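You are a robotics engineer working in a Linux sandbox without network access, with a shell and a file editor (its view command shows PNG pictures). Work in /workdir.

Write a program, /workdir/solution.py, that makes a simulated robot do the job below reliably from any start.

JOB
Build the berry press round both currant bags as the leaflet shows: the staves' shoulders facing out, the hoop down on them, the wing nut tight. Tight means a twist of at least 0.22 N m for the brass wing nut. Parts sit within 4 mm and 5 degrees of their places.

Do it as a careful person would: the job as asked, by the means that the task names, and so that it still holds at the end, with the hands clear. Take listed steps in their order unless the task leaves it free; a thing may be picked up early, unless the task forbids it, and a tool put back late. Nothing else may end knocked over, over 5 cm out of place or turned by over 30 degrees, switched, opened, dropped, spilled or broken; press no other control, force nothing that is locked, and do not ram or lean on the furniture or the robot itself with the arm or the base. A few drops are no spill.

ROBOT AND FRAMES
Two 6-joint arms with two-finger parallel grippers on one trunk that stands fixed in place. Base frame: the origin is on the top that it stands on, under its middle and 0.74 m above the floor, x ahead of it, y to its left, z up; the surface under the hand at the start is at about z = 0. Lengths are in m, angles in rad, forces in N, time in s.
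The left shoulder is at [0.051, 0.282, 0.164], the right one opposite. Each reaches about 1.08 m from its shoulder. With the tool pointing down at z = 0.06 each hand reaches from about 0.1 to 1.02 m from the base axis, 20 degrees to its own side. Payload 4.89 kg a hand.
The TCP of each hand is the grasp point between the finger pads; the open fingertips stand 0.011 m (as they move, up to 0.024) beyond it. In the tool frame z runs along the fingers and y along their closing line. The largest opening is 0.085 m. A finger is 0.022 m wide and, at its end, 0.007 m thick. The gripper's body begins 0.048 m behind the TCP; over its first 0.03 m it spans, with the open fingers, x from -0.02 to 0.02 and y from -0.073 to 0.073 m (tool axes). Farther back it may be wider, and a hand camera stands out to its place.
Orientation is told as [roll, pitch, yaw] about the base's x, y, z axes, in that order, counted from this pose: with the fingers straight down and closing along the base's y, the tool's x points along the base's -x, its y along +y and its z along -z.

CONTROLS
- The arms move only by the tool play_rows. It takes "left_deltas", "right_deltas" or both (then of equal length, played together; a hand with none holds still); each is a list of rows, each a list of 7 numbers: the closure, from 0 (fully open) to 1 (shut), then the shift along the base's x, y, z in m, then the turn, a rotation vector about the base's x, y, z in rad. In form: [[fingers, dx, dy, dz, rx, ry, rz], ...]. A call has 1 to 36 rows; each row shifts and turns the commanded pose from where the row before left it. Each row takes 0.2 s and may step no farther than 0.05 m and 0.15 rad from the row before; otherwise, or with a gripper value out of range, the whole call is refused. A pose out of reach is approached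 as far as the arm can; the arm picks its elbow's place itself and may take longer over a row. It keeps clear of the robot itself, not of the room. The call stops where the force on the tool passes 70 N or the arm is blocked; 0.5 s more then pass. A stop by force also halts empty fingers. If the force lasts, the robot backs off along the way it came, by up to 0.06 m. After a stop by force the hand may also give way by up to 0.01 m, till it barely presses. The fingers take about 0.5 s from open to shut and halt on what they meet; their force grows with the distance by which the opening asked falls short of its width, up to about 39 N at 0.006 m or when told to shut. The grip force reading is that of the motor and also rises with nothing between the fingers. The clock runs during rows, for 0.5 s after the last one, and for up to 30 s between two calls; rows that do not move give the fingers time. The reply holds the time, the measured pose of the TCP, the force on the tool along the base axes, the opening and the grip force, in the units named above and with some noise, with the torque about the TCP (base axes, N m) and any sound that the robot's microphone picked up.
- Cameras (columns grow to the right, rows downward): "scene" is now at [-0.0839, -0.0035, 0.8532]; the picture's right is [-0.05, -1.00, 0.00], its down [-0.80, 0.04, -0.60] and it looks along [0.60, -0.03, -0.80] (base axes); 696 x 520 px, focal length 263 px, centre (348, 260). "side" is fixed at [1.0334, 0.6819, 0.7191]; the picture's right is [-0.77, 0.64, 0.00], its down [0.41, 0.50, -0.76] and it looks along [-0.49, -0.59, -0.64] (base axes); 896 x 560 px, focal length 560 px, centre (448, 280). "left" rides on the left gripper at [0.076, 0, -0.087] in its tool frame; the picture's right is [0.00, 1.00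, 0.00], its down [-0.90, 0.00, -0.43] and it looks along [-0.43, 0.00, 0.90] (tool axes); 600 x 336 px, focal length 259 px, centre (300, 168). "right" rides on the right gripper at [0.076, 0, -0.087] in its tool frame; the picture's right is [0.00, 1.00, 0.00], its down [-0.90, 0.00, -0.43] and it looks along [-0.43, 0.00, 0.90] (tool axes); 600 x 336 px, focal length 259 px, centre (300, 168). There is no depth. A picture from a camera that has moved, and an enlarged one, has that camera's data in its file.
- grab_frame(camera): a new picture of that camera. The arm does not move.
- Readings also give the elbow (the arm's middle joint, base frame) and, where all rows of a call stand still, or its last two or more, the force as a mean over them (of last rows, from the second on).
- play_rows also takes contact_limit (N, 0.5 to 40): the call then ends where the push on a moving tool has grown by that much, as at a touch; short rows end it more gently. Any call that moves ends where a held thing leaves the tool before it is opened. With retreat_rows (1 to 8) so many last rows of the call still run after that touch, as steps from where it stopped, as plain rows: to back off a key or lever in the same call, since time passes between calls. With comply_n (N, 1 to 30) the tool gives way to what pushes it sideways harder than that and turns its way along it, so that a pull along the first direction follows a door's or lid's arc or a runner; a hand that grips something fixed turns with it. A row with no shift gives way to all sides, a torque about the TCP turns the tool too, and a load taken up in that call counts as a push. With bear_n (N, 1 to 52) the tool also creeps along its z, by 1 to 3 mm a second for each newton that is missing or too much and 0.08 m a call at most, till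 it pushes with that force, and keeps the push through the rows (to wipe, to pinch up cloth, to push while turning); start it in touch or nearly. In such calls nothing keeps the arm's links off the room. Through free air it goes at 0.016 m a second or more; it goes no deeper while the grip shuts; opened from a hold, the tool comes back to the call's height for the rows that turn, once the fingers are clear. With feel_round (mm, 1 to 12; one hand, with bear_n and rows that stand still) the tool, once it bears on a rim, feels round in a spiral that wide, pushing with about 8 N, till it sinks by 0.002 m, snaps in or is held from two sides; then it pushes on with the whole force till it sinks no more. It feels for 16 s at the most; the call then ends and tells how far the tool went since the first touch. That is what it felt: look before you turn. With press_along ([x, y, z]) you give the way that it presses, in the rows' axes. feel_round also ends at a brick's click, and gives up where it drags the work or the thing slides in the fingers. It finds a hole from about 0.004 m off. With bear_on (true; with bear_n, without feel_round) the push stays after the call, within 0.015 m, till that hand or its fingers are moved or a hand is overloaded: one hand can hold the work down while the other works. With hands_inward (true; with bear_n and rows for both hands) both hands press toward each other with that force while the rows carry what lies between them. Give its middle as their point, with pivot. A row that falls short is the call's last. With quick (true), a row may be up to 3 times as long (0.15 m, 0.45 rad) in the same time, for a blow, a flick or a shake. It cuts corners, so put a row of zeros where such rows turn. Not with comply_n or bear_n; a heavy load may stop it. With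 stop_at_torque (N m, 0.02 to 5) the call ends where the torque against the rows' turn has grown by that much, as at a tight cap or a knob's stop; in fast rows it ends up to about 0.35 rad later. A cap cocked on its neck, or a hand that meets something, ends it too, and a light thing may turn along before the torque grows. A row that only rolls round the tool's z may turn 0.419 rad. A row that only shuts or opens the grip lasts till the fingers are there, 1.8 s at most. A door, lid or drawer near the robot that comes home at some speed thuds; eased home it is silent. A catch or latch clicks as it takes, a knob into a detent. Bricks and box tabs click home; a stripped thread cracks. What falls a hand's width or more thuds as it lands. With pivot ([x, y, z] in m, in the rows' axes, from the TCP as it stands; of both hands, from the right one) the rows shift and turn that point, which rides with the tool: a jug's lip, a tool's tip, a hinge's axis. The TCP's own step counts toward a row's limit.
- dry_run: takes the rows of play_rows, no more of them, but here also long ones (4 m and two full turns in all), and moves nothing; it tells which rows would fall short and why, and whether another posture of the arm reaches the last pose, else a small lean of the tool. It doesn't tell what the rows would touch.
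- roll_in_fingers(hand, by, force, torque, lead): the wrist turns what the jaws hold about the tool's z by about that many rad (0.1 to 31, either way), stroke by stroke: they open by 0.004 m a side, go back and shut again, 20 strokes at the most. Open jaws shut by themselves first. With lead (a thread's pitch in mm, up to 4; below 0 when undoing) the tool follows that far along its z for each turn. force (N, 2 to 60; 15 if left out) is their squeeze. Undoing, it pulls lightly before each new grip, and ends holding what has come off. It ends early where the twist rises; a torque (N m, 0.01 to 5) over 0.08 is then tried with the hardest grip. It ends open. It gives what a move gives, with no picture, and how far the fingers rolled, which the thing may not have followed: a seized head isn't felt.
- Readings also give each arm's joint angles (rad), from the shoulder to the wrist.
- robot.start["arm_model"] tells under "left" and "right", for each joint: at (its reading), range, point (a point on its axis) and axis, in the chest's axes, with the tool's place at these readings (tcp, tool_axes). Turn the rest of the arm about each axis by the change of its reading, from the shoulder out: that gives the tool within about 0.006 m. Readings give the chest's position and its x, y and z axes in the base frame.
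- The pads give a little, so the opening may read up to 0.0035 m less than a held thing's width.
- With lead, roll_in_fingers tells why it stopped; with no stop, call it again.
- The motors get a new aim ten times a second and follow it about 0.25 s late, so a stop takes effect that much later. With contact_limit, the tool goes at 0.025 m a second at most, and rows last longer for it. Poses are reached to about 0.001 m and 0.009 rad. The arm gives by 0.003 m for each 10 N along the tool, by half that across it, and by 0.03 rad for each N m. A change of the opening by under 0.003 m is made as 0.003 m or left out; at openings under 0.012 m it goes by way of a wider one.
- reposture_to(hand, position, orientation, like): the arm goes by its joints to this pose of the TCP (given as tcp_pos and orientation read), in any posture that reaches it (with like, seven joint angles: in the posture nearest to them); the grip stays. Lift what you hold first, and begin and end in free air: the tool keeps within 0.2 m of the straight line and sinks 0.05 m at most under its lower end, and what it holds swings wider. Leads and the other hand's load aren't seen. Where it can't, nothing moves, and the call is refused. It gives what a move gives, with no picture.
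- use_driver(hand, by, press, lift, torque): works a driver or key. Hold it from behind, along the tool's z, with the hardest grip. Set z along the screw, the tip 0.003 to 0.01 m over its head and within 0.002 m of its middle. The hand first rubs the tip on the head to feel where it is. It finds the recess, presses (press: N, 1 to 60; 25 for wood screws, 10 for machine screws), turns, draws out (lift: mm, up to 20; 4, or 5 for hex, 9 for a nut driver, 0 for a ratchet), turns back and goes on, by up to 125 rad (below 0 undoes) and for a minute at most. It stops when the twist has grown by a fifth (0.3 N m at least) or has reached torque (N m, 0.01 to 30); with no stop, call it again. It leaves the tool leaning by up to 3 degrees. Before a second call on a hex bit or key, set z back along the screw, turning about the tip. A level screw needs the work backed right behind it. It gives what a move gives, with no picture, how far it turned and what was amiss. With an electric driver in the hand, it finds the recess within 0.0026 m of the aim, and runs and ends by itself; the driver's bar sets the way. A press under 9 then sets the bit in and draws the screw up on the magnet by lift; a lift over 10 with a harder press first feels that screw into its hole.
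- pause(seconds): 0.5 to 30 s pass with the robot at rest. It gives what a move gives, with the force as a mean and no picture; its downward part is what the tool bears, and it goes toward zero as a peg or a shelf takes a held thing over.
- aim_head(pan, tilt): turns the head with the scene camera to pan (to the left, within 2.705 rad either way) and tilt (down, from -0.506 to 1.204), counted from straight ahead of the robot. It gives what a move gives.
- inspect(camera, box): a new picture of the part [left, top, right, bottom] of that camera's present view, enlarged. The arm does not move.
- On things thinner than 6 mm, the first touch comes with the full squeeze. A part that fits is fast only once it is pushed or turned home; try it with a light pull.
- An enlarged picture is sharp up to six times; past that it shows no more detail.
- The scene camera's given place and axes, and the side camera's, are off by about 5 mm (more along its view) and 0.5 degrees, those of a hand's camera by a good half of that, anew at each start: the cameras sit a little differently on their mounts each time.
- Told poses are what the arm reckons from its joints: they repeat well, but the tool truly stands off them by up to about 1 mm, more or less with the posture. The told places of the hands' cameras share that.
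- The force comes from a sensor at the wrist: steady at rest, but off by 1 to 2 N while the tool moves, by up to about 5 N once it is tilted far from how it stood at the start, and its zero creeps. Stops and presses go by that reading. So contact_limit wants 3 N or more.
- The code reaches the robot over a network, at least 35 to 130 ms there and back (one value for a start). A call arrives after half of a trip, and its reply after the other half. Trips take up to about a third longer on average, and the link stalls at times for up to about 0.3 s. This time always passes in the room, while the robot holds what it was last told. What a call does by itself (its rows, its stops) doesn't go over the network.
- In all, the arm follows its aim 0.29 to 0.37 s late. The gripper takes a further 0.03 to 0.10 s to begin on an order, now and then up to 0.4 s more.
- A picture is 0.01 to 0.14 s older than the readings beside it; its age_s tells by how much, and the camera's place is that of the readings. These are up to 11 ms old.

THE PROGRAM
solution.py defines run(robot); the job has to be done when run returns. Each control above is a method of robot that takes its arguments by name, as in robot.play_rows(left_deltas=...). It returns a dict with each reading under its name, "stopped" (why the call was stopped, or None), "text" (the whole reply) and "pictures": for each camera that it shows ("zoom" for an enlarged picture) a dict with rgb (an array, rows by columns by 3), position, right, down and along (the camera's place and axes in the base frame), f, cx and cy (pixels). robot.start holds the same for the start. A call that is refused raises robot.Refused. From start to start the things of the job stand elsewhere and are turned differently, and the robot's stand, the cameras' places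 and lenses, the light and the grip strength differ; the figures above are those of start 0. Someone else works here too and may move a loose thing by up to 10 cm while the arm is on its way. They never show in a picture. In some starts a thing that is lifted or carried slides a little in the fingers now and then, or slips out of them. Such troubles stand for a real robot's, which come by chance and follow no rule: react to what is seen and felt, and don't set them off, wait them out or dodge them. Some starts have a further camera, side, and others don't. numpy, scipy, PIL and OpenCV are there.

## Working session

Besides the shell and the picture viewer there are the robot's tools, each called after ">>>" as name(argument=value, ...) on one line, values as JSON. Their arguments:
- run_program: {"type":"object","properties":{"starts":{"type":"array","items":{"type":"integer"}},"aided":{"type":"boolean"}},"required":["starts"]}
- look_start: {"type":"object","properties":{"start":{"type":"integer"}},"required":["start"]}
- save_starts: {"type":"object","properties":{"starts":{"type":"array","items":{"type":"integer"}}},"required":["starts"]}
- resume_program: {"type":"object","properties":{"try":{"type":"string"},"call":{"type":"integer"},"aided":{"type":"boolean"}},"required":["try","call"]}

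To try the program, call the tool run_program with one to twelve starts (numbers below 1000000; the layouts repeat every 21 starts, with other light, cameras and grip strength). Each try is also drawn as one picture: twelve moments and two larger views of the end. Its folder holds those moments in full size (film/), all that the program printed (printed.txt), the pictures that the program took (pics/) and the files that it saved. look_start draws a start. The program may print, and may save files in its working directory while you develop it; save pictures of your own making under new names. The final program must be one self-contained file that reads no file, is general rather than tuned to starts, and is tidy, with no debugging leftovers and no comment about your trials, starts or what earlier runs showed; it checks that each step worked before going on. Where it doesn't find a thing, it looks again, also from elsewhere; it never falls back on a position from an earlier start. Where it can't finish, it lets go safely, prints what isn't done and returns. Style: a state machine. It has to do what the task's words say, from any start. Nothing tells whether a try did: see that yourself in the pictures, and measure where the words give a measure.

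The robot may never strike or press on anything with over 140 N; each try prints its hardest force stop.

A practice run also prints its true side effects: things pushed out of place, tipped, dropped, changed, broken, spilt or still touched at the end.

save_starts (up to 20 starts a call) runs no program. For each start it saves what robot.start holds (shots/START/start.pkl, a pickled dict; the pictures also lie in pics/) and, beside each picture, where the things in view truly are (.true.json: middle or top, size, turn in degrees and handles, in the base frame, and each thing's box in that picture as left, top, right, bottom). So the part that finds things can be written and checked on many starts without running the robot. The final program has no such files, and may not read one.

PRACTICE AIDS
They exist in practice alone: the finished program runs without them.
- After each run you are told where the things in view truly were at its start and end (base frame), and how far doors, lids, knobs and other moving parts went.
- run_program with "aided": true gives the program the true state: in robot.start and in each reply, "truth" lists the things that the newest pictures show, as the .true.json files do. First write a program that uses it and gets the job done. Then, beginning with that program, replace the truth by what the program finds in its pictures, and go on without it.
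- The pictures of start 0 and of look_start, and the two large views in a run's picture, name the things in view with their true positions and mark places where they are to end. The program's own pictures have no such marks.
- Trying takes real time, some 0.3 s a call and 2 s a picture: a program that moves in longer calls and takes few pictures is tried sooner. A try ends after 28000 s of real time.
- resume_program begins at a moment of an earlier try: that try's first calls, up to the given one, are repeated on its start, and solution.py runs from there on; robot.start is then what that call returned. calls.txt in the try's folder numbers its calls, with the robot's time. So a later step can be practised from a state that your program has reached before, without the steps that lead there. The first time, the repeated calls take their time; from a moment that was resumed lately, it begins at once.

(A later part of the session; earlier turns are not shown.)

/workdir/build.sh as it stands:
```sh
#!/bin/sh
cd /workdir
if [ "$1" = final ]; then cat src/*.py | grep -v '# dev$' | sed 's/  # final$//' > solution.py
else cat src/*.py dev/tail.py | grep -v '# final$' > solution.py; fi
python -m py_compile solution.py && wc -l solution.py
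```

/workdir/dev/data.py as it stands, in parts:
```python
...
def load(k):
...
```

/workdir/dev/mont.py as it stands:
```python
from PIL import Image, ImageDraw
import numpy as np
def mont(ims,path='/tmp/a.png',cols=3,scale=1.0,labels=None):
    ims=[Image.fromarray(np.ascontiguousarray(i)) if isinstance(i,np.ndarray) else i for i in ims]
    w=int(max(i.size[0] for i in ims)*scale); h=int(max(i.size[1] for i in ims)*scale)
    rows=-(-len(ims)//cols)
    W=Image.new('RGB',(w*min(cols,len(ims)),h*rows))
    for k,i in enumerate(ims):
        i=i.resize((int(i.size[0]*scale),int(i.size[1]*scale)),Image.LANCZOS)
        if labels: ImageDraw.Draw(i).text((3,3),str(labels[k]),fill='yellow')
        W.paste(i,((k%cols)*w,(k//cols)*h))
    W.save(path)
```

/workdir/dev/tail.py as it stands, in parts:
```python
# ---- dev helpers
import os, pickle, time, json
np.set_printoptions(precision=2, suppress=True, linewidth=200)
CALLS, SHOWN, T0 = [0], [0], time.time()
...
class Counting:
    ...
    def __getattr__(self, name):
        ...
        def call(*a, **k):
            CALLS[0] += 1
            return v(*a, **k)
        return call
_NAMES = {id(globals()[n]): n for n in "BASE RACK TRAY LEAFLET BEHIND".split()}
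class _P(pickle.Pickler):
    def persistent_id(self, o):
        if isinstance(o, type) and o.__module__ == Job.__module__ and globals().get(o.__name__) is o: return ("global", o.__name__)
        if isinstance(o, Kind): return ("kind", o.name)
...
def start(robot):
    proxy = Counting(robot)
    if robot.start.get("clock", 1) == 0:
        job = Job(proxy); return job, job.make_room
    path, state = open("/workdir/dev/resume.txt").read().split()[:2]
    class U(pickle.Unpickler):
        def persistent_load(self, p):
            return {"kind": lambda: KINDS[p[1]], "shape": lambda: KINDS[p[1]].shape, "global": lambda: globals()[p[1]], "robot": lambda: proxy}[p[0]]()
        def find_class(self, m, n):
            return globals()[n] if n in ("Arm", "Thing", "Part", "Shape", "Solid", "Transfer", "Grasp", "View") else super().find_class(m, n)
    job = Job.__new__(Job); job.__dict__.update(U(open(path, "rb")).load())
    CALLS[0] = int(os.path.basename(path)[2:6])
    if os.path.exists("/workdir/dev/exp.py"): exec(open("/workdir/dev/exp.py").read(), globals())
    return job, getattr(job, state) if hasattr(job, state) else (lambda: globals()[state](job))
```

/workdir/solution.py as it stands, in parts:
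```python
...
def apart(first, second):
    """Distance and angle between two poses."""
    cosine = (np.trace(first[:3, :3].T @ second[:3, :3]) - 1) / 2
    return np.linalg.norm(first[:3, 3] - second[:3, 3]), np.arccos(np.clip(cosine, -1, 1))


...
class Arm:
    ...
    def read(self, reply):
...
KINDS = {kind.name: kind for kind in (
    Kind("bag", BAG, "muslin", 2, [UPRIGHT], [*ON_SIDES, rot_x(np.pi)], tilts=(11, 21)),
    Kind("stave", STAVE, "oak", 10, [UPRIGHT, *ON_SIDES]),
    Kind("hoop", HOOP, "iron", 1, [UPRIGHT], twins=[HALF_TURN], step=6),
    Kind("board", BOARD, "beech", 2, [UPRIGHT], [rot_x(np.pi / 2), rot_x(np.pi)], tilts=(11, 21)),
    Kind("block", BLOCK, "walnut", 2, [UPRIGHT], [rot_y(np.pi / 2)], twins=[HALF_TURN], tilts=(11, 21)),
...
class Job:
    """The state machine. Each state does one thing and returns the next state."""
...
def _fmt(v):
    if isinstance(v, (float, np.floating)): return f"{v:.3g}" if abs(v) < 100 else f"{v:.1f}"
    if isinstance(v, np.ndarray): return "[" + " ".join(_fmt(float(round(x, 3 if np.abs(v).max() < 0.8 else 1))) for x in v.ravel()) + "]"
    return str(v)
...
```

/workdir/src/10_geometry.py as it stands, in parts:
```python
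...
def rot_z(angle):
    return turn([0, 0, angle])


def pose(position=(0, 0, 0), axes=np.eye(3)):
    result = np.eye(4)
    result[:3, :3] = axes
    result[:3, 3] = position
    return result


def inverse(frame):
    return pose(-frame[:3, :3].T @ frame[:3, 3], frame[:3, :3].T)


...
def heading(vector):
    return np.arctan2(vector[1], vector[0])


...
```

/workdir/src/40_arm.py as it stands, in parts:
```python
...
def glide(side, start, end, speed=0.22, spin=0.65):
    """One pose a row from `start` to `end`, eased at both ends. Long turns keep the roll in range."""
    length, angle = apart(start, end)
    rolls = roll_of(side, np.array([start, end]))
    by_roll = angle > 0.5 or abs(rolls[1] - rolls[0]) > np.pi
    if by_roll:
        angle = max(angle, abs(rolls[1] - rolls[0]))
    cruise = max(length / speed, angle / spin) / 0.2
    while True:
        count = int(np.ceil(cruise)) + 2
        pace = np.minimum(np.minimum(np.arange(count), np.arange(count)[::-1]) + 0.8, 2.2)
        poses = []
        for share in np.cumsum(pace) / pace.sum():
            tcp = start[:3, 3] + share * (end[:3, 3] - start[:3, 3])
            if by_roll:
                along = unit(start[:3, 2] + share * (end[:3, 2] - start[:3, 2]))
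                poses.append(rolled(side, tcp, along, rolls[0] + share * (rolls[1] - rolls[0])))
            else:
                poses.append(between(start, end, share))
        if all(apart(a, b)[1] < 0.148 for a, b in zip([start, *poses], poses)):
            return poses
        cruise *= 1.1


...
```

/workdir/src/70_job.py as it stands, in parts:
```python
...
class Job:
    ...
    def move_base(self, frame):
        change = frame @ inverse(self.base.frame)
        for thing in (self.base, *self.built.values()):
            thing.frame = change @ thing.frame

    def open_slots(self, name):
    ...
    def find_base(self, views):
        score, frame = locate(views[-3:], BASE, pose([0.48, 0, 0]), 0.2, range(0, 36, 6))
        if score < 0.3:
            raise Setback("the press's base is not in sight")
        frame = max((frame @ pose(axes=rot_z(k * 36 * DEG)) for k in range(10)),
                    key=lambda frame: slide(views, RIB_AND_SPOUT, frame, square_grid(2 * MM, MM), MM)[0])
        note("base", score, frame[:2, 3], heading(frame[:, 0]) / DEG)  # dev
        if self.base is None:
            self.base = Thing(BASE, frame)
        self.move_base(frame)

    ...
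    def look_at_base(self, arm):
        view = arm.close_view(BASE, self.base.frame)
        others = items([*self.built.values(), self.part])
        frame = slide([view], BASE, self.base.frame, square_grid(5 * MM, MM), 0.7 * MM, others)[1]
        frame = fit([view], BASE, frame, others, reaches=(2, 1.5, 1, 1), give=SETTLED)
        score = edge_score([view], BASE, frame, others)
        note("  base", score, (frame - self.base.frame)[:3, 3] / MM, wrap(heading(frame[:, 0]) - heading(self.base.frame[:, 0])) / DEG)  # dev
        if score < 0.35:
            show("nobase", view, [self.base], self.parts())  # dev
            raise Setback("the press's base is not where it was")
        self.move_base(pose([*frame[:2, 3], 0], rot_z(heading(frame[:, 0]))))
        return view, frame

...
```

```bash
cd /workdir; ls runs | tail -3; ls runs/014_start0 | head -30; grep -v "^ *[0-9]* *[0-9]*     " runs/014_start0/log.txt | tail -50; tail -5 runs/014_start0/log.txt; free -m
```

```text
012_start0
013_start0
014_start0
ck0093.pkl
ck0116.pkl
ck0139.pkl
ck0161.pkl
ck0183.pkl
ck0204.pkl
ck0226.pkl
ck0247.pkl
ck0269.pkl
ck0291.pkl
ck0313.pkl
ck0334.pkl
ck0356.pkl
ck0377.pkl
ck0399.pkl
ck0420.pkl
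ck0442.pkl
ck0464.pkl
ck0485.pkl
ck0506.pkl
ck0528.pkl
ck0552.pkl
log.txt
o0054_stock.jpg
o0093_stock.jpg
o0100_approach.jpg
o0107_held.jpg
o0108_over.jpg
o0116_put.jpg
o0123_approach.jpg
 464   600   misfit 2.97 0.809
 464   600 checkpoint  14
 464   602 == board 1 left [0.654 0.366 0.022] merit 0.437 16 3 t 918.5
 467   605   seen 0.797 [-0.73 0.788 -0.242] 0.234 tilt 11 z 0.169
 470   607   seen 0.818 [0.03 0.238 -0.307] 0.291 tilt 11 z 0.0905
 473   611   gripped 0.1 38.8 [0.5 0.6 1.5]
 476   617   in hand 0.84 [2.1 0.5 -0.4] [0.123 0.51 0.715] 14.1
 477   618   base 0.839 [0.593 0.153 -0.249] 0.0884
 480   627   lowered [0.8 -0.7 -0.3] [-0.9 -0.2 4.2] [0.12 0.03 0.04] None
 484   631   base 0.821 [-0.096 0.009 -0.196] -0.0192
 485   631   seen 0.842 [0.1 0.8 -0.2] 0.465 tilt 0.14 z 100.3
 485   631   misfit 1.23 0.869
 485   631 checkpoint  15
 485   632 == block 0 left [0.366 0.403 0.019] merit 0.748 16 10 t 963.1
 488   636   seen 0.805 [-1 -0.3 -0.2] 0.123 tilt 8.21 z -0.0273
 491   638   seen 0.87 [0.6 -0.3 -1.1] 0.27 tilt 8.39 z -1.25
 494   640   gripped -0.1 38.6 [0.3 0.4 0.9]
 497   646   in hand 0.739 [0.779 0.631 -0.098] [0.3 0.9 0.3] 23.9
 498   646   base 0.881 [-0.444 0.551 -0.119] -0.00669
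 501   651   lowered [0.3 -0.4 -1.7] [-0.2 0.2 2.8] [-0.09 -0.03 0] None
 505   655   base 0.833 [0.086 -0.031 -0.063] 0.0129
 506   655   seen 0.801 [0.075 0.53 0.022] 0.0996 tilt 0.202 z 127.1
 506   655   misfit 1.76 1.7
 506   655 checkpoint  16
 506   656 == block 1 left [0.659 0.462 0.014] merit 0.748 16 10 t 1000.0
 509   660   seen 0.753 [-0.9 0.2 -0.1] 0.618 tilt 0.732 z 1.05
 512   662   seen 0.786 [-0.5 0.5 -1.8] 0.532 tilt 0.643 z -0.376
 515   664   gripped -0.1 37.9 [-0.1 0.3 0.1]
 519   674   in hand 0.653 [-0.9 -0.6 -1.6] [-0.3 -2.3 -0.1] 23.9
 520   674   base 0.879 [-0.552 -0.573 0.041] 0.0927
 523   681   lowered [0.4 0.2 1.3] [0.5 0.1 0.1] [-0.05 0.05 0] stopped in row 8 (left hand): the force on the tool changed by as much as was asked; the commanded pose now lies on the row's line, as far along as the tool got
 527   685   base 0.868 [-0.002 -0.19 0.101] 0.0568
 528   686   seen 0.714 [1.2 0.6 -0.1] 0.573 tilt 0.283 z 129.6
 528   686   misfit 2.25 3.33
 528   686 checkpoint  17
 529   689 == plate 0 right [0.649 -0.303 0.018] merit 1.01 16 10 t 830.3
 532   692   seen 0.824 [0.608 0.344 0.007] 0.383 tilt 0.0938 z 8.98
 535   695   seen 0.875 [-0.19 -0.07 -0.283] 0.306 tilt 0.206 z 8.68
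 538   697   gripped -1.6 38.8 [-0.6 -0.1 0.6]
 542   708   in hand 0.85 [-0.371 -0.28 0.059] [-0.028 0.011 0.083] 30.4
 543   708   base 0.803 [0.311 -0.541 -0.55] -0.0118
 547   722   lowered [0.2 0.3 1.8] [-0.1 -0.1 -1.2] [-0.02 -0.01 0] stopped in row 7 (right hand): the force on the tool changed by as much as was asked; the commanded pose now lies on the row's line, as far along as the tool got
 551   726   base 0.689 [0.228 -0.367 -0.451] -0.0786
 552   727   seen 0.766 [-0.254 0.408 -0.043] 0.147 tilt 0.313 z 152.5
 552   727   misfit 2.16 6.55
 552   727 checkpoint  17
 553   730 == plate 0 left [0.469 -0.011 0.162] merit 0.84 16 10 t 1052.0
 556   734   seen 0.781 [-0.147 0.702 0.034] 0.16 tilt 0.173 z 152.6
 559   737   seen 0.792 [0.056 0.125 0.013] 0.259 tilt 0.142 z 152.6
 562   741   gripped -1.6 38.9 [-1 -0.1 0.2]
 560   737     left 4 {} off [0.6 -0.3 0] 0.214 F [-0.3 0 -0.2] w 47.7 None
 561   738     left 8 {'contact_limit': 6} off [-0.2 -0.2 -0.3] 0.105 F [0 0.3 0.5] w 47.7 None
 562   741     left 3 {} off [0 0 0.4] 0 F [-1 -0.1 0.2] w 30.4 None
 562   741   gripped -1.6 38.9 [-1 -0.1 0.2]
 563   743     left 5 {'contact_limit': 20} off [0.1 0.2 0.1] 0.162 F [-0.1 0.1 -2] w 30.4 None
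               total        used        free      shared  buff/cache   available
Mem:            3984         279        3779          13          99        3705
Swap:              0           0           0
```

```bash
cd /workdir
ls runs/014_start0 | grep -v "^o0\|^ck"; ls -la --time-style=full-iso runs/014_start0/log.txt; grep -v "^ *[0-9]* *[0-9]*     " runs/014_start0/log.txt | sed 's/stopped in row.*/STOP/' | sed -n '7,62p;118,150p' | cut -c1-130
```

```text
log.txt
pics
printed.txt
solution.py
-rw-r--r-- 1 agent agent 48846 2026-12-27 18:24:40.756514687 +0000 runs/014_start0/log.txt
  93   110 checkpoint  0
  94   117 == bag 1 right [0.559 -0.248 0.042] merit 0.87 16 10 t 94.9
  97   122   seen 0.57 [-1.2 0 -0.2] 0.602 tilt 1.42 z 5.99
 100   124   seen 0.744 [0.3 0.8 -1.5] 0.531 tilt 0.977 z 4.61
 103   127   gripped -2.2 38.1 [-0.1 0.2 0.2]
 107   136   in hand 0.564 [1.3 0.6 -2.3] [0.261 0.248 -0.08] 41.2
 108   136   base 0.963 [0.3 -0.9 -0.3] 0.118
 111   146   lowered [-0.5 0.6 -1.9] [-1 1.4 2.3] [-0.14 -0.07 0] None
 115   149   base 0.949 [0.056 0.171 -0.281] -0.0154
 116   150   seen 0.654 [1.6 1.7 -0.1] 0.753 tilt 0.596 z 28.7
 116   150   misfit 4.02 0.819
 116   150 checkpoint  0
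 117   154 == bag 0 left [0.502 -0.007 0.064] merit 0.851 16 10 t 145.7
 120   159   seen 0.619 [-0.1 -1.4 -0.3] 0.644 tilt 0.145 z 28.5
 123   163   seen 0.73 [0 0.1 -0.9] 0.249 tilt 0.11 z 27.6
 126   166   gripped -2.2 39 [-4.1 -0.1 2.9]
 130   174   in hand 0.786 [3.2 -0.1 0.7] [-0.7 1 0.1] 41.2
 131   175   base 0.93 [-0.426 0.536 -0.016] -0.112
 134   183   lowered [-0.2 0.1 -2.5] [0.5 0.4 -0.5] [-0.13 0.05 0.03] None
 138   186   base 0.95 [0.092 -0.222 0.057] 0.0052
 139   187   seen 0.779 [-0.059 -0.069 0.078] 1.35 tilt 0.429 z 28.4
 139   187   misfit 3.12 1.41
 139   187 checkpoint  1
 140   191 == bag 1 right [0.637 -0.433 0.041] merit 0.568 16 6 t 201.2
 143   195   seen 0.631 [-0 1 -0.2] 1.09 tilt 1.53 z 4.88
 146   196   seen 0.749 [-0.231 -0.045 -0.776] 0.214 tilt 1.73 z 4.03
 149   199   gripped -1.8 38.8 [-0.1 0.1 2.7]
 152   204   in hand 0.695 [-1.6 0.1 -1.1] [1.1 -1.7 -0.5] 41.6
 153   204   base 0.929 [0.211 -0.028 -0.046] 0.143
 156   212   lowered [-0.5 -0.3 -1.5] [0.1 -0.7 -1.6] [-0.01 0.03 0.03] STOP
 160   215   base 0.943 [-0.246 -0.233 -0.185] -0.0195
 161   216   seen 0.799 [2.3 0.5 -0.1] 0.314 tilt 0.0788 z 29.5
 161   216   misfit 3.72 0.17
 161   216 checkpoint  1
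 162   219 == bag 1 left [0.502 -0.009 0.065] merit 0.357 6 6 t 258.6
 165   222   seen 0.532 [-0.1 1.1 -0.1] 1.5 tilt 1.13 z 29.1
 168   225   seen 0.685 [-0.3 -1 -2.3] 1.03 tilt 1.23 z 26.8
 171   228   gripped -2.2 38.3 [-3.1 -1.4 3.2]
 174   231   in hand 0.788 [1.3 0.1 -0.6] [1.1 0.9 0.3] 41.2
 175   232   base 0.924 [-0.188 0.619 0.131] -0.0317
 178   240   lowered [-0.2 1 -1.9] [-0.2 0.1 0.1] [0.02 0.02 0] None
 182   243   base 0.934 [0.311 0.236 -0.153] -0.0834
 183   243   seen 0.783 [1.7 -0.1 0] 0.614 tilt 0.452 z 28.8
 183   243   misfit 3.6 0.598
 183   243 checkpoint  1
 183   244 == bag 1 left [0.502 -0.008 0.064] merit 0.365 6 6 t 352.3
 186   246   seen 0.603 [-0.032 0.025 -0.086] 1.21 tilt 1.65 z 28.4
 189   249   seen 0.733 [-0.3 -0.1 -1.1] 0.155 tilt 1.63 z 27.3
 192   251   gripped -1.8 38.6 [-2.4 0.2 1.4]
 195   254   in hand 0.779 [3.6 -0 0] [0.8 3.9 1.1] 41.6
 196   255   base 0.91 [-0.257 0.007 0.05] -0.00138
 199   262   lowered [0.012 0.341 0.379] [0.2 0.9 -0.2] [-0.09 0.15 0.05] STOP
 203   264   base 0.943 [0.069 -0.25 -0.095] 0.0153
 204   265   seen 0.764 [1.2 -0.8 -0.1] 0.48 tilt 0.283 z 31
 204   265   misfit 2.75 0.306
 204   265 checkpoint  2
 313   396 == stave 7 right [0.346 -0.324 0.049] merit 0.621 16 6 t 611.9
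 316   399   seen 0.898 [-0.71 -0.672 -0.048] 0.825 tilt 0.274 z 0.897
 319   401   seen 0.928 [0.306 -0.255 -0.7] 0.176 tilt 0.294 z 0.203
 322   404   gripped 0 39 [0.5 -1.3 0.4]
 325   410   in hand 0.883 [0.9 0.3 0.2] [0.243 0.473 0.639] 12
 326   410   base 0.904 [0.113 -0.062 -0.469] -0.122
 329   418   lowered [-0.6 0.2 -1.3] [-1.5 -0.2 5.2] [-0.06 -0.06 0.03] None
 333   421   base 0.864 [-0.052 -0.178 -0.27] 0.0402
 334   422   seen 0.804 [0.059 -0.468 0.031] 0.434 tilt 0.167 z 29.7
 334   422   misfit 1.27 0.286
 334   422 checkpoint  8
 334   423 == stave 3 right [0.53 -0.374 0.057] merit 0.955 16 10 t 653.4
 337   426   seen 0.889 [0.591 -0.538 -0.01] 0.343 tilt 0.165 z 8.48
 340   428   seen 0.914 [0.014 -0.014 0.091] 0.0495 tilt 0.166 z 8.57
 343   431   gripped 0 39.1 [-1.3 1 0.1]
 347   441   in hand 0.872 [-0.562 -0.113 0.586] [0.299 0.082 0.435] 12
 348   442   base 0.859 [-1 -0.3 -0] 0.00894
 351   449   lowered [0.654 -0.226 -0.662] [-0.3 -0.6 4.7] [0.02 0.08 0.02] None
 355   452   base 0.86 [0.15 0.017 -0.066] -0.0223
 356   453   seen 0.803 [0.226 -0.368 0.043] 0.396 tilt 0.299 z 30.3
 356   453   misfit 1.09 0.433
 356   453 checkpoint  9
 356   454 == stave 4 right [0.419 -0.434 0.056] merit 0.955 16 10 t 698.9
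 359   457   seen 0.824 [0.355 -0.767 -0.041] 0.717 tilt 0.127 z 8.32
 362   459   seen 0.874 [-0.087 -0.162 0.373] 0.105 tilt 0.201 z 8.68
 365   462   gripped 0 39.1 [1 -0.2 0.1]
 368   468   in hand 0.848 [0.473 -0.528 0.483] [-0.008 0.539 0.028] 12
 369   468   base 0.876 [0.099 -0.36 0.046] -0.0226
 372   476   lowered [-0.2 0.1 -0.8] [-1 -0.1 5.8] [-0.15 0.03 0.01] None
 376   479   base 0.836 [0.377 -0.06 -0.137] -0.00899
 377   480   seen 0.802 [0.518 -0.154 0.015] 0.293 tilt 0.123 z 30.2
 377   480   misfit 0.811 0.161
 377   480 checkpoint  10
```

```bash
cd /workdir; grep -v "^ *[0-9]* *[0-9]*     " runs/014_start0/log.txt | sed 's/stopped in row.*/STOP/' | sed -n '173,200p' | cut -c1-130; grep "lowered\|misfit" runs/014_start0/log.txt | sed 's/stopped in row.*/STOP/' | sed -n '11,30p'; ls runs/014_start0/o0[45]*; python3 - <<'E'
import sys; sys.path.insert(0,'dev')
from mont import mont
from PIL import Image
import glob
d='runs/014_start0/'
fs=['o0100_approach','o0107_held','o0108_over','o0116_put','o0325_held','o0326_over']
fs=[d+f+'.jpg' for f in fs]+sorted(glob.glob(d+'o04[34]*'))[:6]
mont([Image.open(f) for f in fs],'pics/a.png',3,labels=[f[-18:] for f in fs])
E
```

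```text
 421   539 == hoop 0 left [0.46 0.245 0.025] merit 0.852 16 10 t 399.3
 424   542   seen 0.901 [0.657 0.4 0.105] 0.322 tilt 0.241 z 16.6
 427   544   seen 0.874 [0.083 -0.177 0.086] 0.248 tilt 0.44 z 16.4
 430   547   gripped 0.1 39 [0.1 0.4 2.2]
 433   555   in hand 0.901 [-2.2 0.3 0.1] [-0.326 -0.32 0.09] 14.1
 434   555   base 0.846 [-0.9 1.1 -0.1] -0.251
 437   562   lowered [0.493 -0.055 0.722] [0.1 -0.7 0.8] [0.22 0.05 0.01] STOP
 441   565   base 0.819 [0.046 -0.171 -0.082] 0.14
 442   566   seen 0.843 [-0.313 0.285 -0.435] 0.0522 tilt 0.164 z 105.1
 442   566   misfit 0.502 0.281
 442   566 checkpoint  13
 442   568 == board 0 left [0.609 0.234 0.023] merit 0.437 16 3 t 869.4
 445   573   seen 0.773 [0.566 0.737 -0.072] 0.527 tilt 0.305 z 8.2
 448   575   seen 0.797 [-0.038 -0.314 -0.228] 0.208 tilt 0.101 z 8.19
 451   578   gripped 0.1 39.2 [0.6 1.1 1.6]
 455   587   in hand 0.712 [-1.5 -0.1 -0.6] [0.2 -4.4 -0] 14.1
 456   588   base 0.904 [0.9 0.4 -0.1] -0.0195
 459   596   lowered [0.8 0 2.3] [-0.7 -0.4 1.1] [0.07 -0.08 0.05] STOP
 463   600   base 0.876 [-0.225 -0.389 -0.118] -0.178
 464   600   seen 0.776 [-0.1 1.8 -0.3] 0.509 tilt 0.398 z 102.6
 464   600   misfit 2.97 0.809
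 464   600 checkpoint  14
 464   602 == board 1 left [0.654 0.366 0.022] merit 0.437 16 3 t 918.5
 467   605   seen 0.797 [-0.73 0.788 -0.242] 0.234 tilt 11 z 0.169
 470   607   seen 0.818 [0.03 0.238 -0.307] 0.291 tilt 11 z 0.0905
 473   611   gripped 0.1 38.8 [0.5 0.6 1.5]
 476   617   in hand 0.84 [2.1 0.5 -0.4] [0.123 0.51 0.715] 14.1
 477   618   base 0.839 [0.593 0.153 -0.249] 0.0884
 221   287   lowered [-0 -0.5 -1] [-0.2 -1.6 4.1] [0.1 0.06 0.08] None
 226   290   misfit 0.969 0.362
 242   312   lowered [0.5 -0.3 -1] [-0.1 -1.4 4.6] [0.09 0.08 0.08] None
 247   316   misfit 1.14 0.314
 264   338   lowered [0 0.6 -0.9] [-0.9 -0.7 4.6] [0.03 0.06 -0.02] None
 269   342   misfit 1.06 0.296
 286   367   lowered [0.018 0.239 -0.744] [0.3 -1.1 5.5] [0.02 0.1 0.08] None
 291   370   misfit 0.87 0.292
 308   391   lowered [-0.1 -0.6 -1.1] [-2.9 -1.1 4.1] [0.01 0.02 0.01] None
 313   395   misfit 1.12 0.563
 329   418   lowered [-0.6 0.2 -1.3] [-1.5 -0.2 5.2] [-0.06 -0.06 0.03] None
 334   422   misfit 1.27 0.286
 351   449   lowered [0.654 -0.226 -0.662] [-0.3 -0.6 4.7] [0.02 0.08 0.02] None
 356   453   misfit 1.09 0.433
 372   476   lowered [-0.2 0.1 -0.8] [-1 -0.1 5.8] [-0.15 0.03 0.01] None
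 377   480   misfit 0.811 0.161
 394   506   lowered [0.2 -0.2 -0.9] [0 -1.6 5.1] [0.12 0.13 0.1] None
 399   510   misfit 0.954 0.358
 415   531   lowered [-0.2 -0.3 -1.1] [-1.9 -0.2 3.2] [-0.02 -0.14 0] None
 420   535   misfit 1.16 0.226
runs/014_start0/o0405_approach.jpg
runs/014_start0/o0411_held.jpg
runs/014_start0/o0412_over.jpg
runs/014_start0/o0420_put.jpg
runs/014_start0/o0427_approach.jpg
runs/014_start0/o0433_held.jpg
runs/014_start0/o0434_over.jpg
runs/014_start0/o0442_put.jpg
runs/014_start0/o0448_approach.jpg
runs/014_start0/o0455_held.jpg
runs/014_start0/o0456_over.jpg
runs/014_start0/o0464_put.jpg
runs/014_start0/o0470_approach.jpg
runs/014_start0/o0476_held.jpg
runs/014_start0/o0477_over.jpg
runs/014_start0/o0485_put.jpg
runs/014_start0/o0491_approach.jpg
runs/014_start0/o0497_held.jpg
runs/014_start0/o0498_over.jpg
runs/014_start0/o0506_put.jpg
runs/014_start0/o0512_approach.jpg
runs/014_start0/o0519_held.jpg
runs/014_start0/o0520_over.jpg
runs/014_start0/o0528_put.jpg
runs/014_start0/o0535_approach.jpg
runs/014_start0/o0542_held.jpg
runs/014_start0/o0543_over.jpg
runs/014_start0/o0552_put.jpg
runs/014_start0/o0559_approach.jpg
```

View /workdir/pics/a.png

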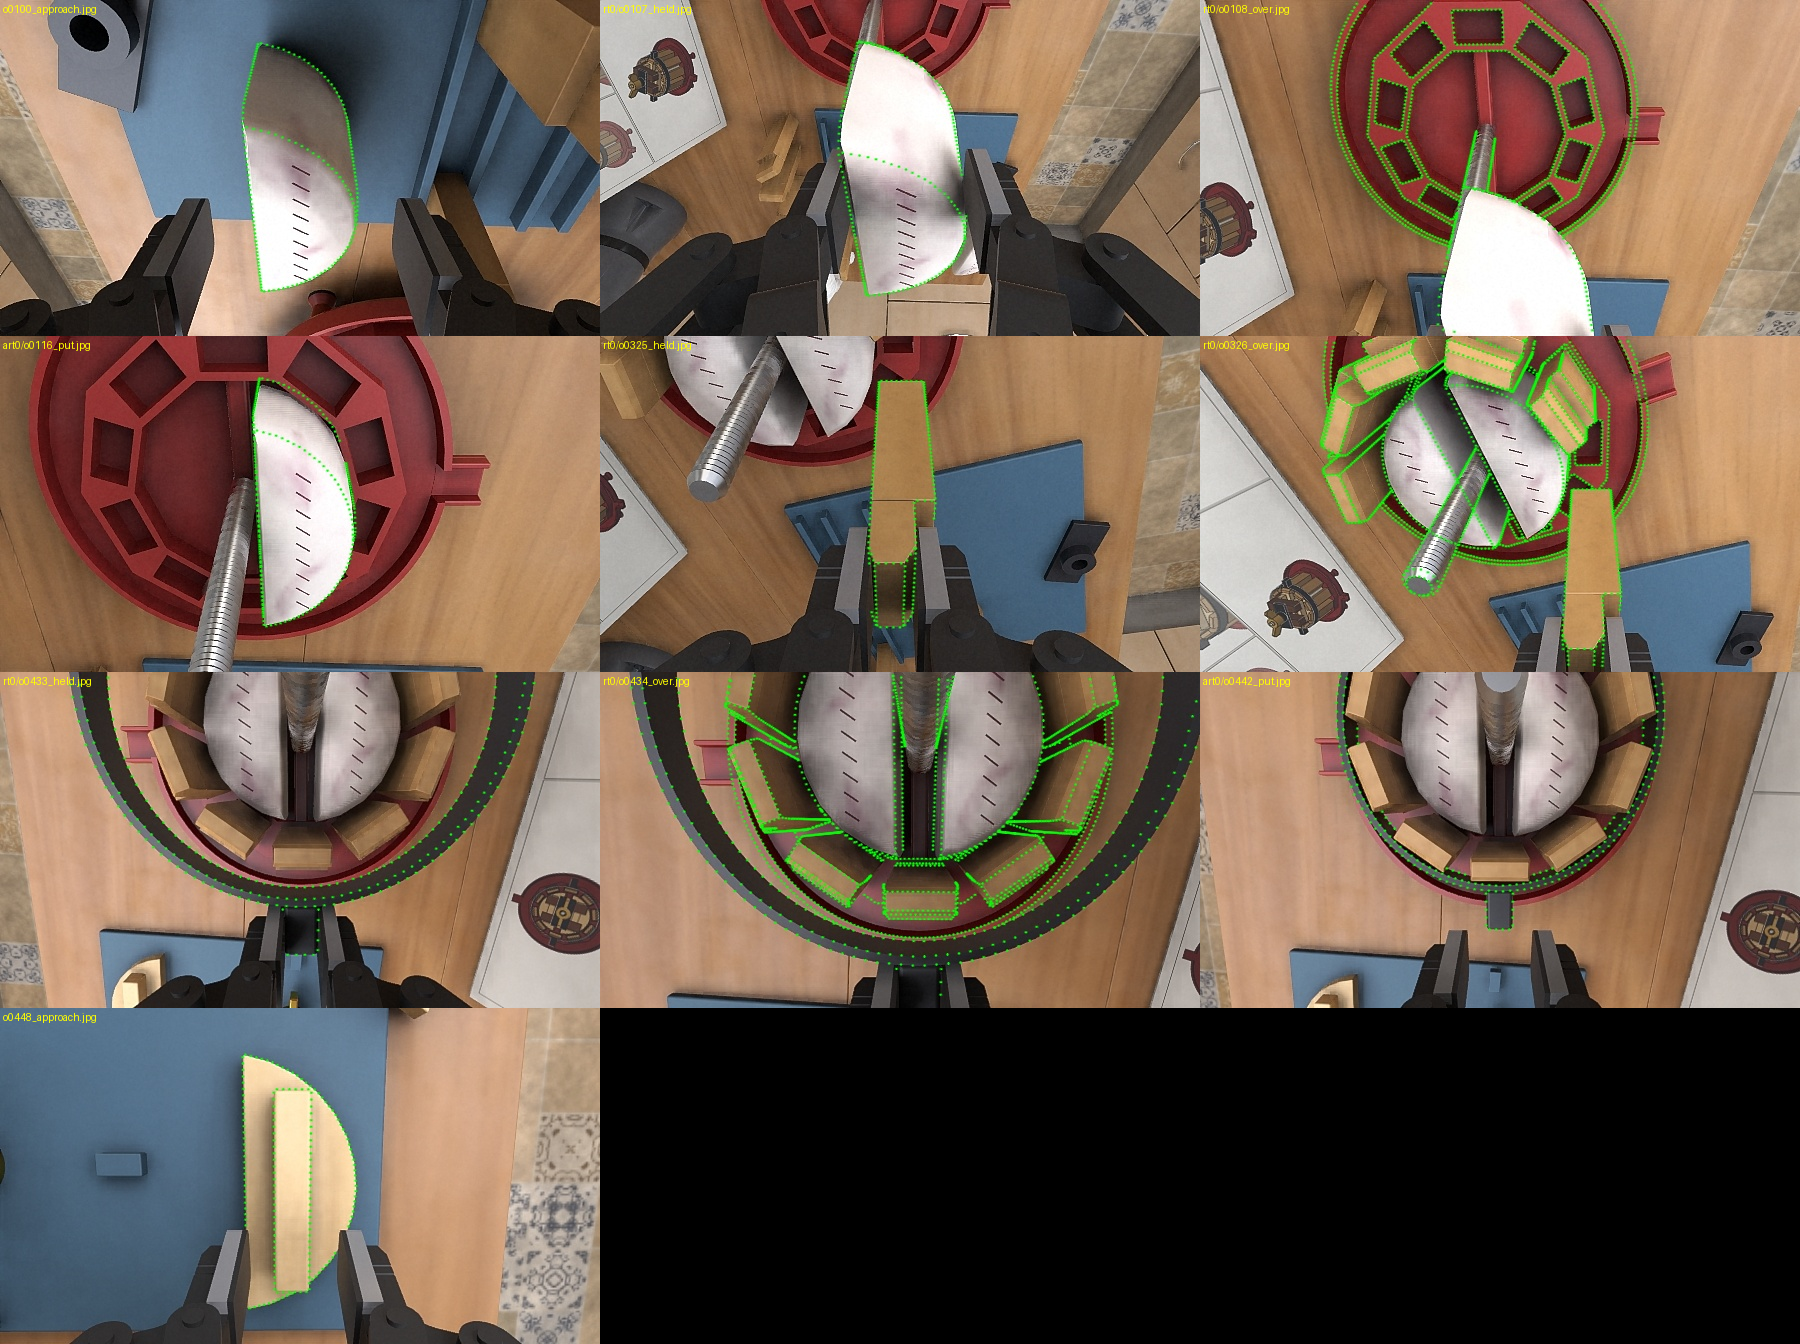

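```bash
cd /workdir; sed 's/stopped in row.*/STOP/' runs/014_start0/log.txt | awk '$1>=512 && $1<=556' | cut -c1-150; cat runs/014_start0/printed.txt; python3 - <<'E'
import sys; sys.path.insert(0,'dev')
from mont import mont
from PIL import Image
import glob
d='runs/014_start0/'
fs=sorted(glob.glob(d+'o05*'))[:9]
mont([Image.open(f) for f in fs],'pics/a.png',3,labels=[f[-18:] for f in fs])
E
```

```text
 512   662   seen 0.786 [-0.5 0.5 -1.8] 0.532 tilt 0.643 z -0.376
 513   663     left 4 {} off [0.6 -0.4 0.8] 0.483 F [0.2 0.2 0] w 39.7 None
 514   664     left 8 {'contact_limit': 6} off [-0.6 0.3 -0.3] 0.293 F [-0.1 0.4 -0.2] w 39.7 None
 515   664     left 3 {} off [-0.1 0 -0.2] 0.516 F [-0.1 0.3 0.1] w 23.9 None
 515   664   gripped -0.1 37.9 [-0.1 0.3 0.1]
 516   665     left 6 {'contact_limit': 20} off [0.2 0.2 0] 0 F [0.1 0.4 -1.1] w 23.9 None
 517   671     left 36 {} off [-0.1 -0.7 0.7] 0.273 F [0.4 0.6 -0.2] w 23.9 None
 518   673     left 19 {} off [0.1 -0.5 0.1] 0.419 F [0.7 0.7 -0.3] w 23.9 None
 519   674   in hand 0.653 [-0.9 -0.6 -1.6] [-0.3 -2.3 -0.1] 23.9
 520   674   base 0.879 [-0.552 -0.573 0.041] 0.0927
 521   675     left 4 {} off [-0.2 -0 -0.2] 0.401 F [0.3 0.3 -0.6] w 23.9 None
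 522   679     left 17 {'contact_limit': 8} off [0 0.2 0.3] 0.275 F [0.4 0.3 -0.1] w 23.9 None
 523   681     left 8 {'contact_limit': 6} off [0.3 0.2 4.3] 0.325 F [0.5 0.1 0.1] w 23.9 STOP
 523   681   lowered [0.4 0.2 1.3] [0.5 0.1 0.1] [-0.05 0.05 0] STOP
 524   683     left 3 {} off [0 0 0] 0 F [0.2 0.2 0.1] w 33.6 None
 525   684     left 7 {'contact_limit': 8} off [-0.2 0.1 0.1] 0 F [-0.1 0.1 -0.8] w 33.6 None
 526   684     left 5 {} off [0.2 -0.2 -0.3] 0 F [0.1 0.1 -0.9] w 33.6 None
 527   685   base 0.868 [-0.002 -0.19 0.101] 0.0568
 528   686   seen 0.714 [1.2 0.6 -0.1] 0.573 tilt 0.283 z 129.6
 528   686   misfit 2.25 3.33
 528   686 checkpoint  17
 529   689     left 28 {} off [0 -0.3 -0] 0.402 F [0 -0.1 -0.3] w 33.6 None
 529   689 == plate 0 right [0.649 -0.303 0.018] merit 1.01 16 10 t 830.3
 530   690     right 3 {} off [0.1 0.1 0] 0 F [0 0.1 -0.1] w 48.1 None
 531   692     right 26 {} off [-0.5 0.1 0.2] 0.206 F [0 -0.5 0.1] w 48.1 None
 532   692   seen 0.824 [0.608 0.344 0.007] 0.383 tilt 0.0938 z 8.98
 533   693     right 6 {} off [0.2 0.5 -0.7] 0.266 F [0.6 0 0.3] w 47.7 None
 534   694     right 4 {'contact_limit': 8} off [0.5 -0.6 0.4] 0.294 F [0.1 0.1 0.1] w 47.7 None
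 535   695   seen 0.875 [-0.19 -0.07 -0.283] 0.306 tilt 0.206 z 8.68
 536   695     right 4 {} off [-0.4 0.2 -0.3] 0.385 F [0.5 0.2 0.7] w 47.7 None
 537   696     right 8 {'contact_limit': 6} off [-0.1 0.4 0.2] 0.266 F [-0.1 -0.1 0.1] w 47.7 None
 538   697     right 3 {} off [-0.1 0.1 0.1] 1.71e-06 F [-0.6 -0.1 0.6] w 30.4 None
 538   697   gripped -1.6 38.8 [-0.6 -0.1 0.6]
 539   699     right 6 {'contact_limit': 20} off [0.9 -0.1 -0.1] 1.71e-06 F [0.2 -0.1 -1.8] w 30.4 None
 540   706     right 36 {} off [-0.8 -0.2 0.2] 0.284 F [0.2 -0.3 -1.6] w 30.4 None
 541   707     right 4 {} off [-0.8 -0.3 0.3] 0.284 F [0.4 -0.2 -1.6] w 30.4 None
 542   708   in hand 0.85 [-0.371 -0.28 0.059] [-0.028 0.011 0.083] 30.4
 543   708   base 0.803 [0.311 -0.541 -0.55] -0.0118
 544   709     right 4 {} off [0.4 -0.5 -0.6] 0.245 F [0.4 0 -1.5] w 30.4 None
 545   711     right 4 {'contact_limit': 8} off [-0.2 0.3 0.6] 0.335 F [0 -0.2 -1.6] w 30.4 None
 546   719     right 36 {'contact_limit': 6} off [0 0.2 -0.2] 0.451 F [0.1 0.4 -1.4] w 30.4 None
 547   722     right 8 {'contact_limit': 6} off [0.4 0.3 5.2] 0.383 F [-0.1 -0.1 -1.2] w 30.4 STOP
 547   722   lowered [0.2 0.3 1.8] [-0.1 -0.1 -1.2] [-0.02 -0.01 0] STOP
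 548   724     right 3 {} off [0 0 0] 1.71e-06 F [-0.2 -0.4 0.5] w 42 None
 549   725     right 7 {'contact_limit': 8} off [-0.2 0.2 -0.5] 0.115 F [0.6 0.2 0.2] w 42 None
 550   726     right 4 {} off [-0.2 -0.2 0.5] 0.115 F [0.5 0 -0.2] w 42 None
 551   726   base 0.689 [0.228 -0.367 -0.451] -0.0786
 552   727   seen 0.766 [-0.254 0.408 -0.043] 0.147 tilt 0.313 z 152.5
 552   727   misfit 2.16 6.55
 552   727 checkpoint  17
 553   729     right 18 {} off [-0.3 -0.4 -0.5] 0.205 F [-0.1 0 -0.1] w 42 None
 553   730 == plate 0 left [0.469 -0.011 0.162] merit 0.84 16 10 t 1052.0
 554   731     left 3 {} off [0 -0.1 0] 0.115 F [-0.3 -0.2 -0.2] w 47.7 None
 555   734     left 29 {} off [-0.1 -0.5 0.4] 0.303 F [-0.2 0.5 0.2] w 47.7 None
 556   734   seen 0.781 [-0.147 0.702 0.034] 0.16 tilt 0.173 z 152.6
```

View /workdir/pics/a.png

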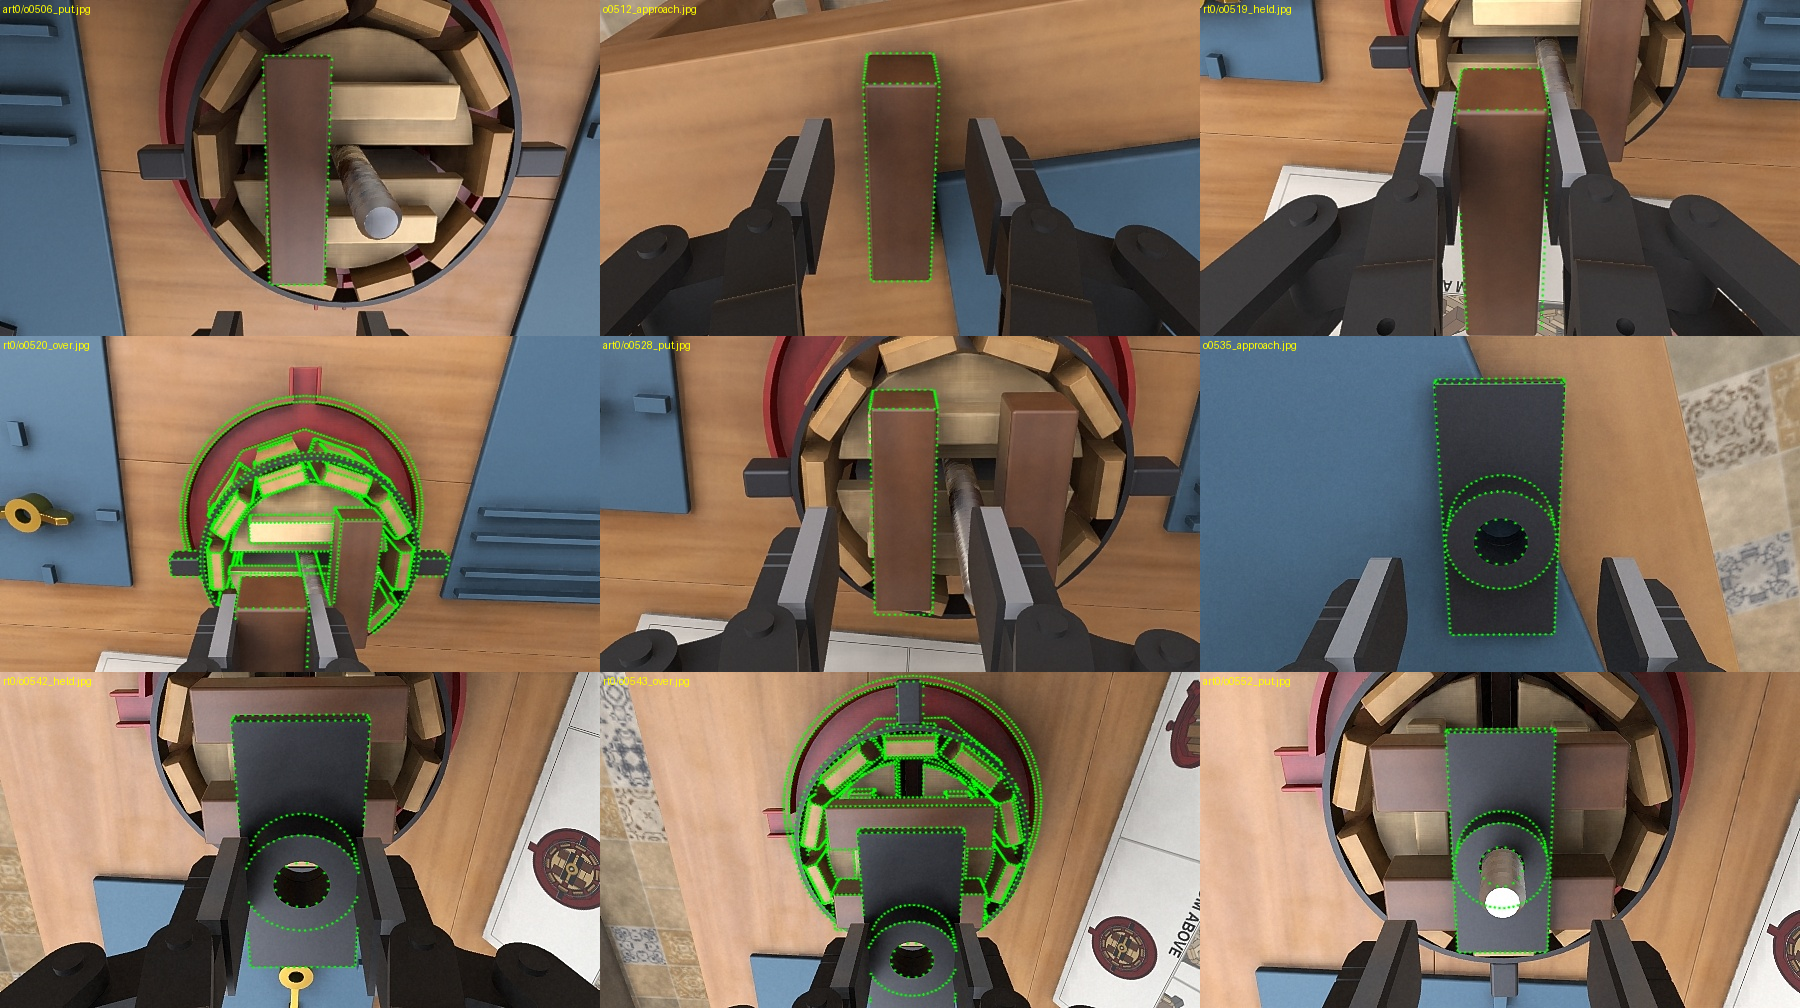

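```bash
cd /workdir; cat > dev/ck.py <<'E'
import sys
src=open('/workdir/solution.py').read()
exec(compile(src,'solution.py','exec'))
def load_ck(path):
    class U(pickle.Unpickler):
        def persistent_load(self, p):
            return {"kind": lambda: KINDS[p[1]], "shape": lambda: KINDS[p[1]].shape, "global": lambda: globals()[p[1]], "robot": lambda: None}[p[0]]()
    job = Job.__new__(Job); job.__dict__.update(U(open(path, "rb")).load()); return job
def note(*a,level=1): print(" ".join(_fmt(v) for v in a))
E
cat > /tmp/a.py <<'E'
exec(open('/workdir/dev/ck.py').read())
for c in (442,485,506,528,552):
    j=load_ck(f'/workdir/runs/014_start0/ck{c:04d}.pkl'); print(c,np.linalg.det(j.base.frame[:3,:3]),apart(j.base.frame,j.base.frame)[1])
E
python3 /tmp/a.py
```

```text
442 0.9999868842215099 0.0051215511719648705
485 0.9997901681857289 0.02047775245269564
506 0.999160936882303 0.04090135533927387
528 0.9966479693283078 0.08136781881765864
552 0.9866591434420885 0.1592007768539368
```

```bash
cd /workdir
python3 - <<'E'
s=open('src/40_arm.py').read()
s=s.replace('''    while True:
        count = int(np.ceil(cruise)) + 2
''','''    for slower in 1.1 ** np.arange(25):
        count = int(np.ceil(cruise * slower)) + 2
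''')
s=s.replace('''        if all(apart(a, b)[1] < 0.148 for a, b in zip([start, *poses], poses)):
            return poses
        cruise *= 1.1
''','''        if all(apart(a, b)[1] < 0.148 for a, b in zip([start, *poses], poses)):
            break
    return poses
''')
open('src/40_arm.py','w').write(s)
s=open('src/70_job.py').read()
s=s.replace('''        change = frame @ inverse(self.base.frame)
        for thing in (self.base, *self.built.values()):
            thing.frame = change @ thing.frame
''','''        frame = pose([*frame[:2, 3], 0], rot_z(heading(frame[:, 0])))
        for part in self.built.values():
            part.frame = frame @ inverse(self.base.frame) @ part.frame
        self.base.frame = frame
''')
s=s.replace("self.move_base(pose([*frame[:2, 3], 0], rot_z(heading(frame[:, 0]))))","self.move_base(frame)")
open('src/70_job.py','w').write(s)
s=open('dev/tail.py').read()
s=s.replace('''            CALLS[0] += 1
            return v(*a, **k)
''','''            CALLS[0] += 1
            signal.alarm(0)
            r = v(*a, **k)
            signal.alarm(400)
            if CALLS[0] > 1800 or time.time() - T0 > 3600: raise SystemExit("watchdog: too long")
            return r
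''')
s=s.replace("import os, pickle, time, json\n","import os, pickle, time, json, signal\ndef _dog(*a): raise SystemExit('watchdog')\n")
s=s.replace("    proxy = Counting(robot)\n","    proxy = Counting(robot); signal.signal(signal.SIGALRM, _dog)\n")
open('dev/tail.py','w').write(s)
E
./build.sh; ls runs/014_start0/pics | sed -n '1,6p;125,150p'; cat runs/014_start0/pics/$(ls runs/014_start0/pics | grep json | sed -n 66p); grep "left\|right" runs/014_start0/log.txt | awk '$1>=94 && $1<=116' | cut -c1-120
```

```text
1714 solution.py
000_left.json
000_left.png
000_right.json
000_right.png
000_scene.json
000_scene.png
136_zoom.json
136_zoom.png
137_zoom.json
137_zoom.png
142_zoom.json
142_zoom.png
145_zoom.json
145_zoom.png
153_zoom.json
153_zoom.png
154_zoom.json
154_zoom.png
163_zoom.json
163_zoom.png
164_zoom.json
164_zoom.png
169_zoom.json
169_zoom.png
172_zoom.json
172_zoom.png
179_zoom.json
179_zoom.png
180_zoom.json
180_zoom.png
188_zoom.json
188_zoom.png
{"position": [0.5052, -0.0272, 0.2293], "right": [-0.9983, -0.0561, 0.0119], "down": [-0.0531, 0.9819, 0.1816], "along": [-0.0219, 0.1807, -0.9833], "f": 345.8, "cx": 296.0, "cy": 190.7, "age_s": 0.019}  94   115     left 18 {} off [0.2 -0.3 0.4] 0.113 F [0.4 -0.3 -0.3] w 85.3 None
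  94   117 == bag 1 right [0.559 -0.248 0.042] merit 0.87 16 10 t 94.9
  95   119     right 3 {} off [0.1 0.1 0] 0.0573 F [-0.4 0.9 0.4] w 58.8 None
  96   121     right 17 {} off [0 0.1 -0.1] 0.335 F [0.3 0 0.6] w 58.8 None
  98   123     right 6 {} off [0.3 -0.3 0] 0.349 F [0.4 -0.1 0.3] w 58.8 None
  99   124     right 4 {'contact_limit': 8} off [0.1 -0.4 -0.1] 0.35 F [-0.1 0.5 0.1] w 58.8 None
 101   125     right 4 {} off [0.1 0.1 0] 0.353 F [0.6 0.1 0.7] w 58.8 None
 102   126     right 8 {'contact_limit': 6} off [-0.3 0.2 -0] 0.234 F [0.4 -0.1 0.6] w 58.8 None
 103   127     right 3 {} off [-0.2 -0.2 0.5] 0.0573 F [-0.1 0.2 0.2] w 41.2 None
 104   128     right 6 {'contact_limit': 20} off [-0.5 0.4 -0.6] 0.081 F [0.4 -0.1 -1.2] w 41.2 None
 105   134     right 36 {} off [0.3 0.4 0.4] 0.192 F [-0.5 0 -1.1] w 41.2 None
 106   135     right 5 {} off [0.1 -0.6 -0.1] 0.331 F [-0.6 0.3 -2.2] w 41.2 None
 109   137     right 4 {} off [0.6 0.3 0.4] 0.467 F [-0.9 0.2 -1.5] w 41.2 None
 110   143     right 35 {'contact_limit': 8} off [-0.3 0 0.4] 0.287 F [-0.9 0 -1.4] w 41.2 None
 111   146     right 18 {'contact_limit': 6} off [-0.3 0.4 1] 0.276 F [-1 1.4 2.3] w 41.2 None
 112   147     right 3 {} off [-0.1 -0.2 -0.1] 0.115 F [-0.9 -0.1 0.4] w 53.6 None
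 113   148     right 6 {'contact_limit': 8} off [0 0 -1.1] 0 F [-1.1 0 -0.1] w 53.6 None
 114   148     right 6 {} off [0 0.1 -0.4] 0 F [-1.3 -0.1 0.3] w 53.6 None
```

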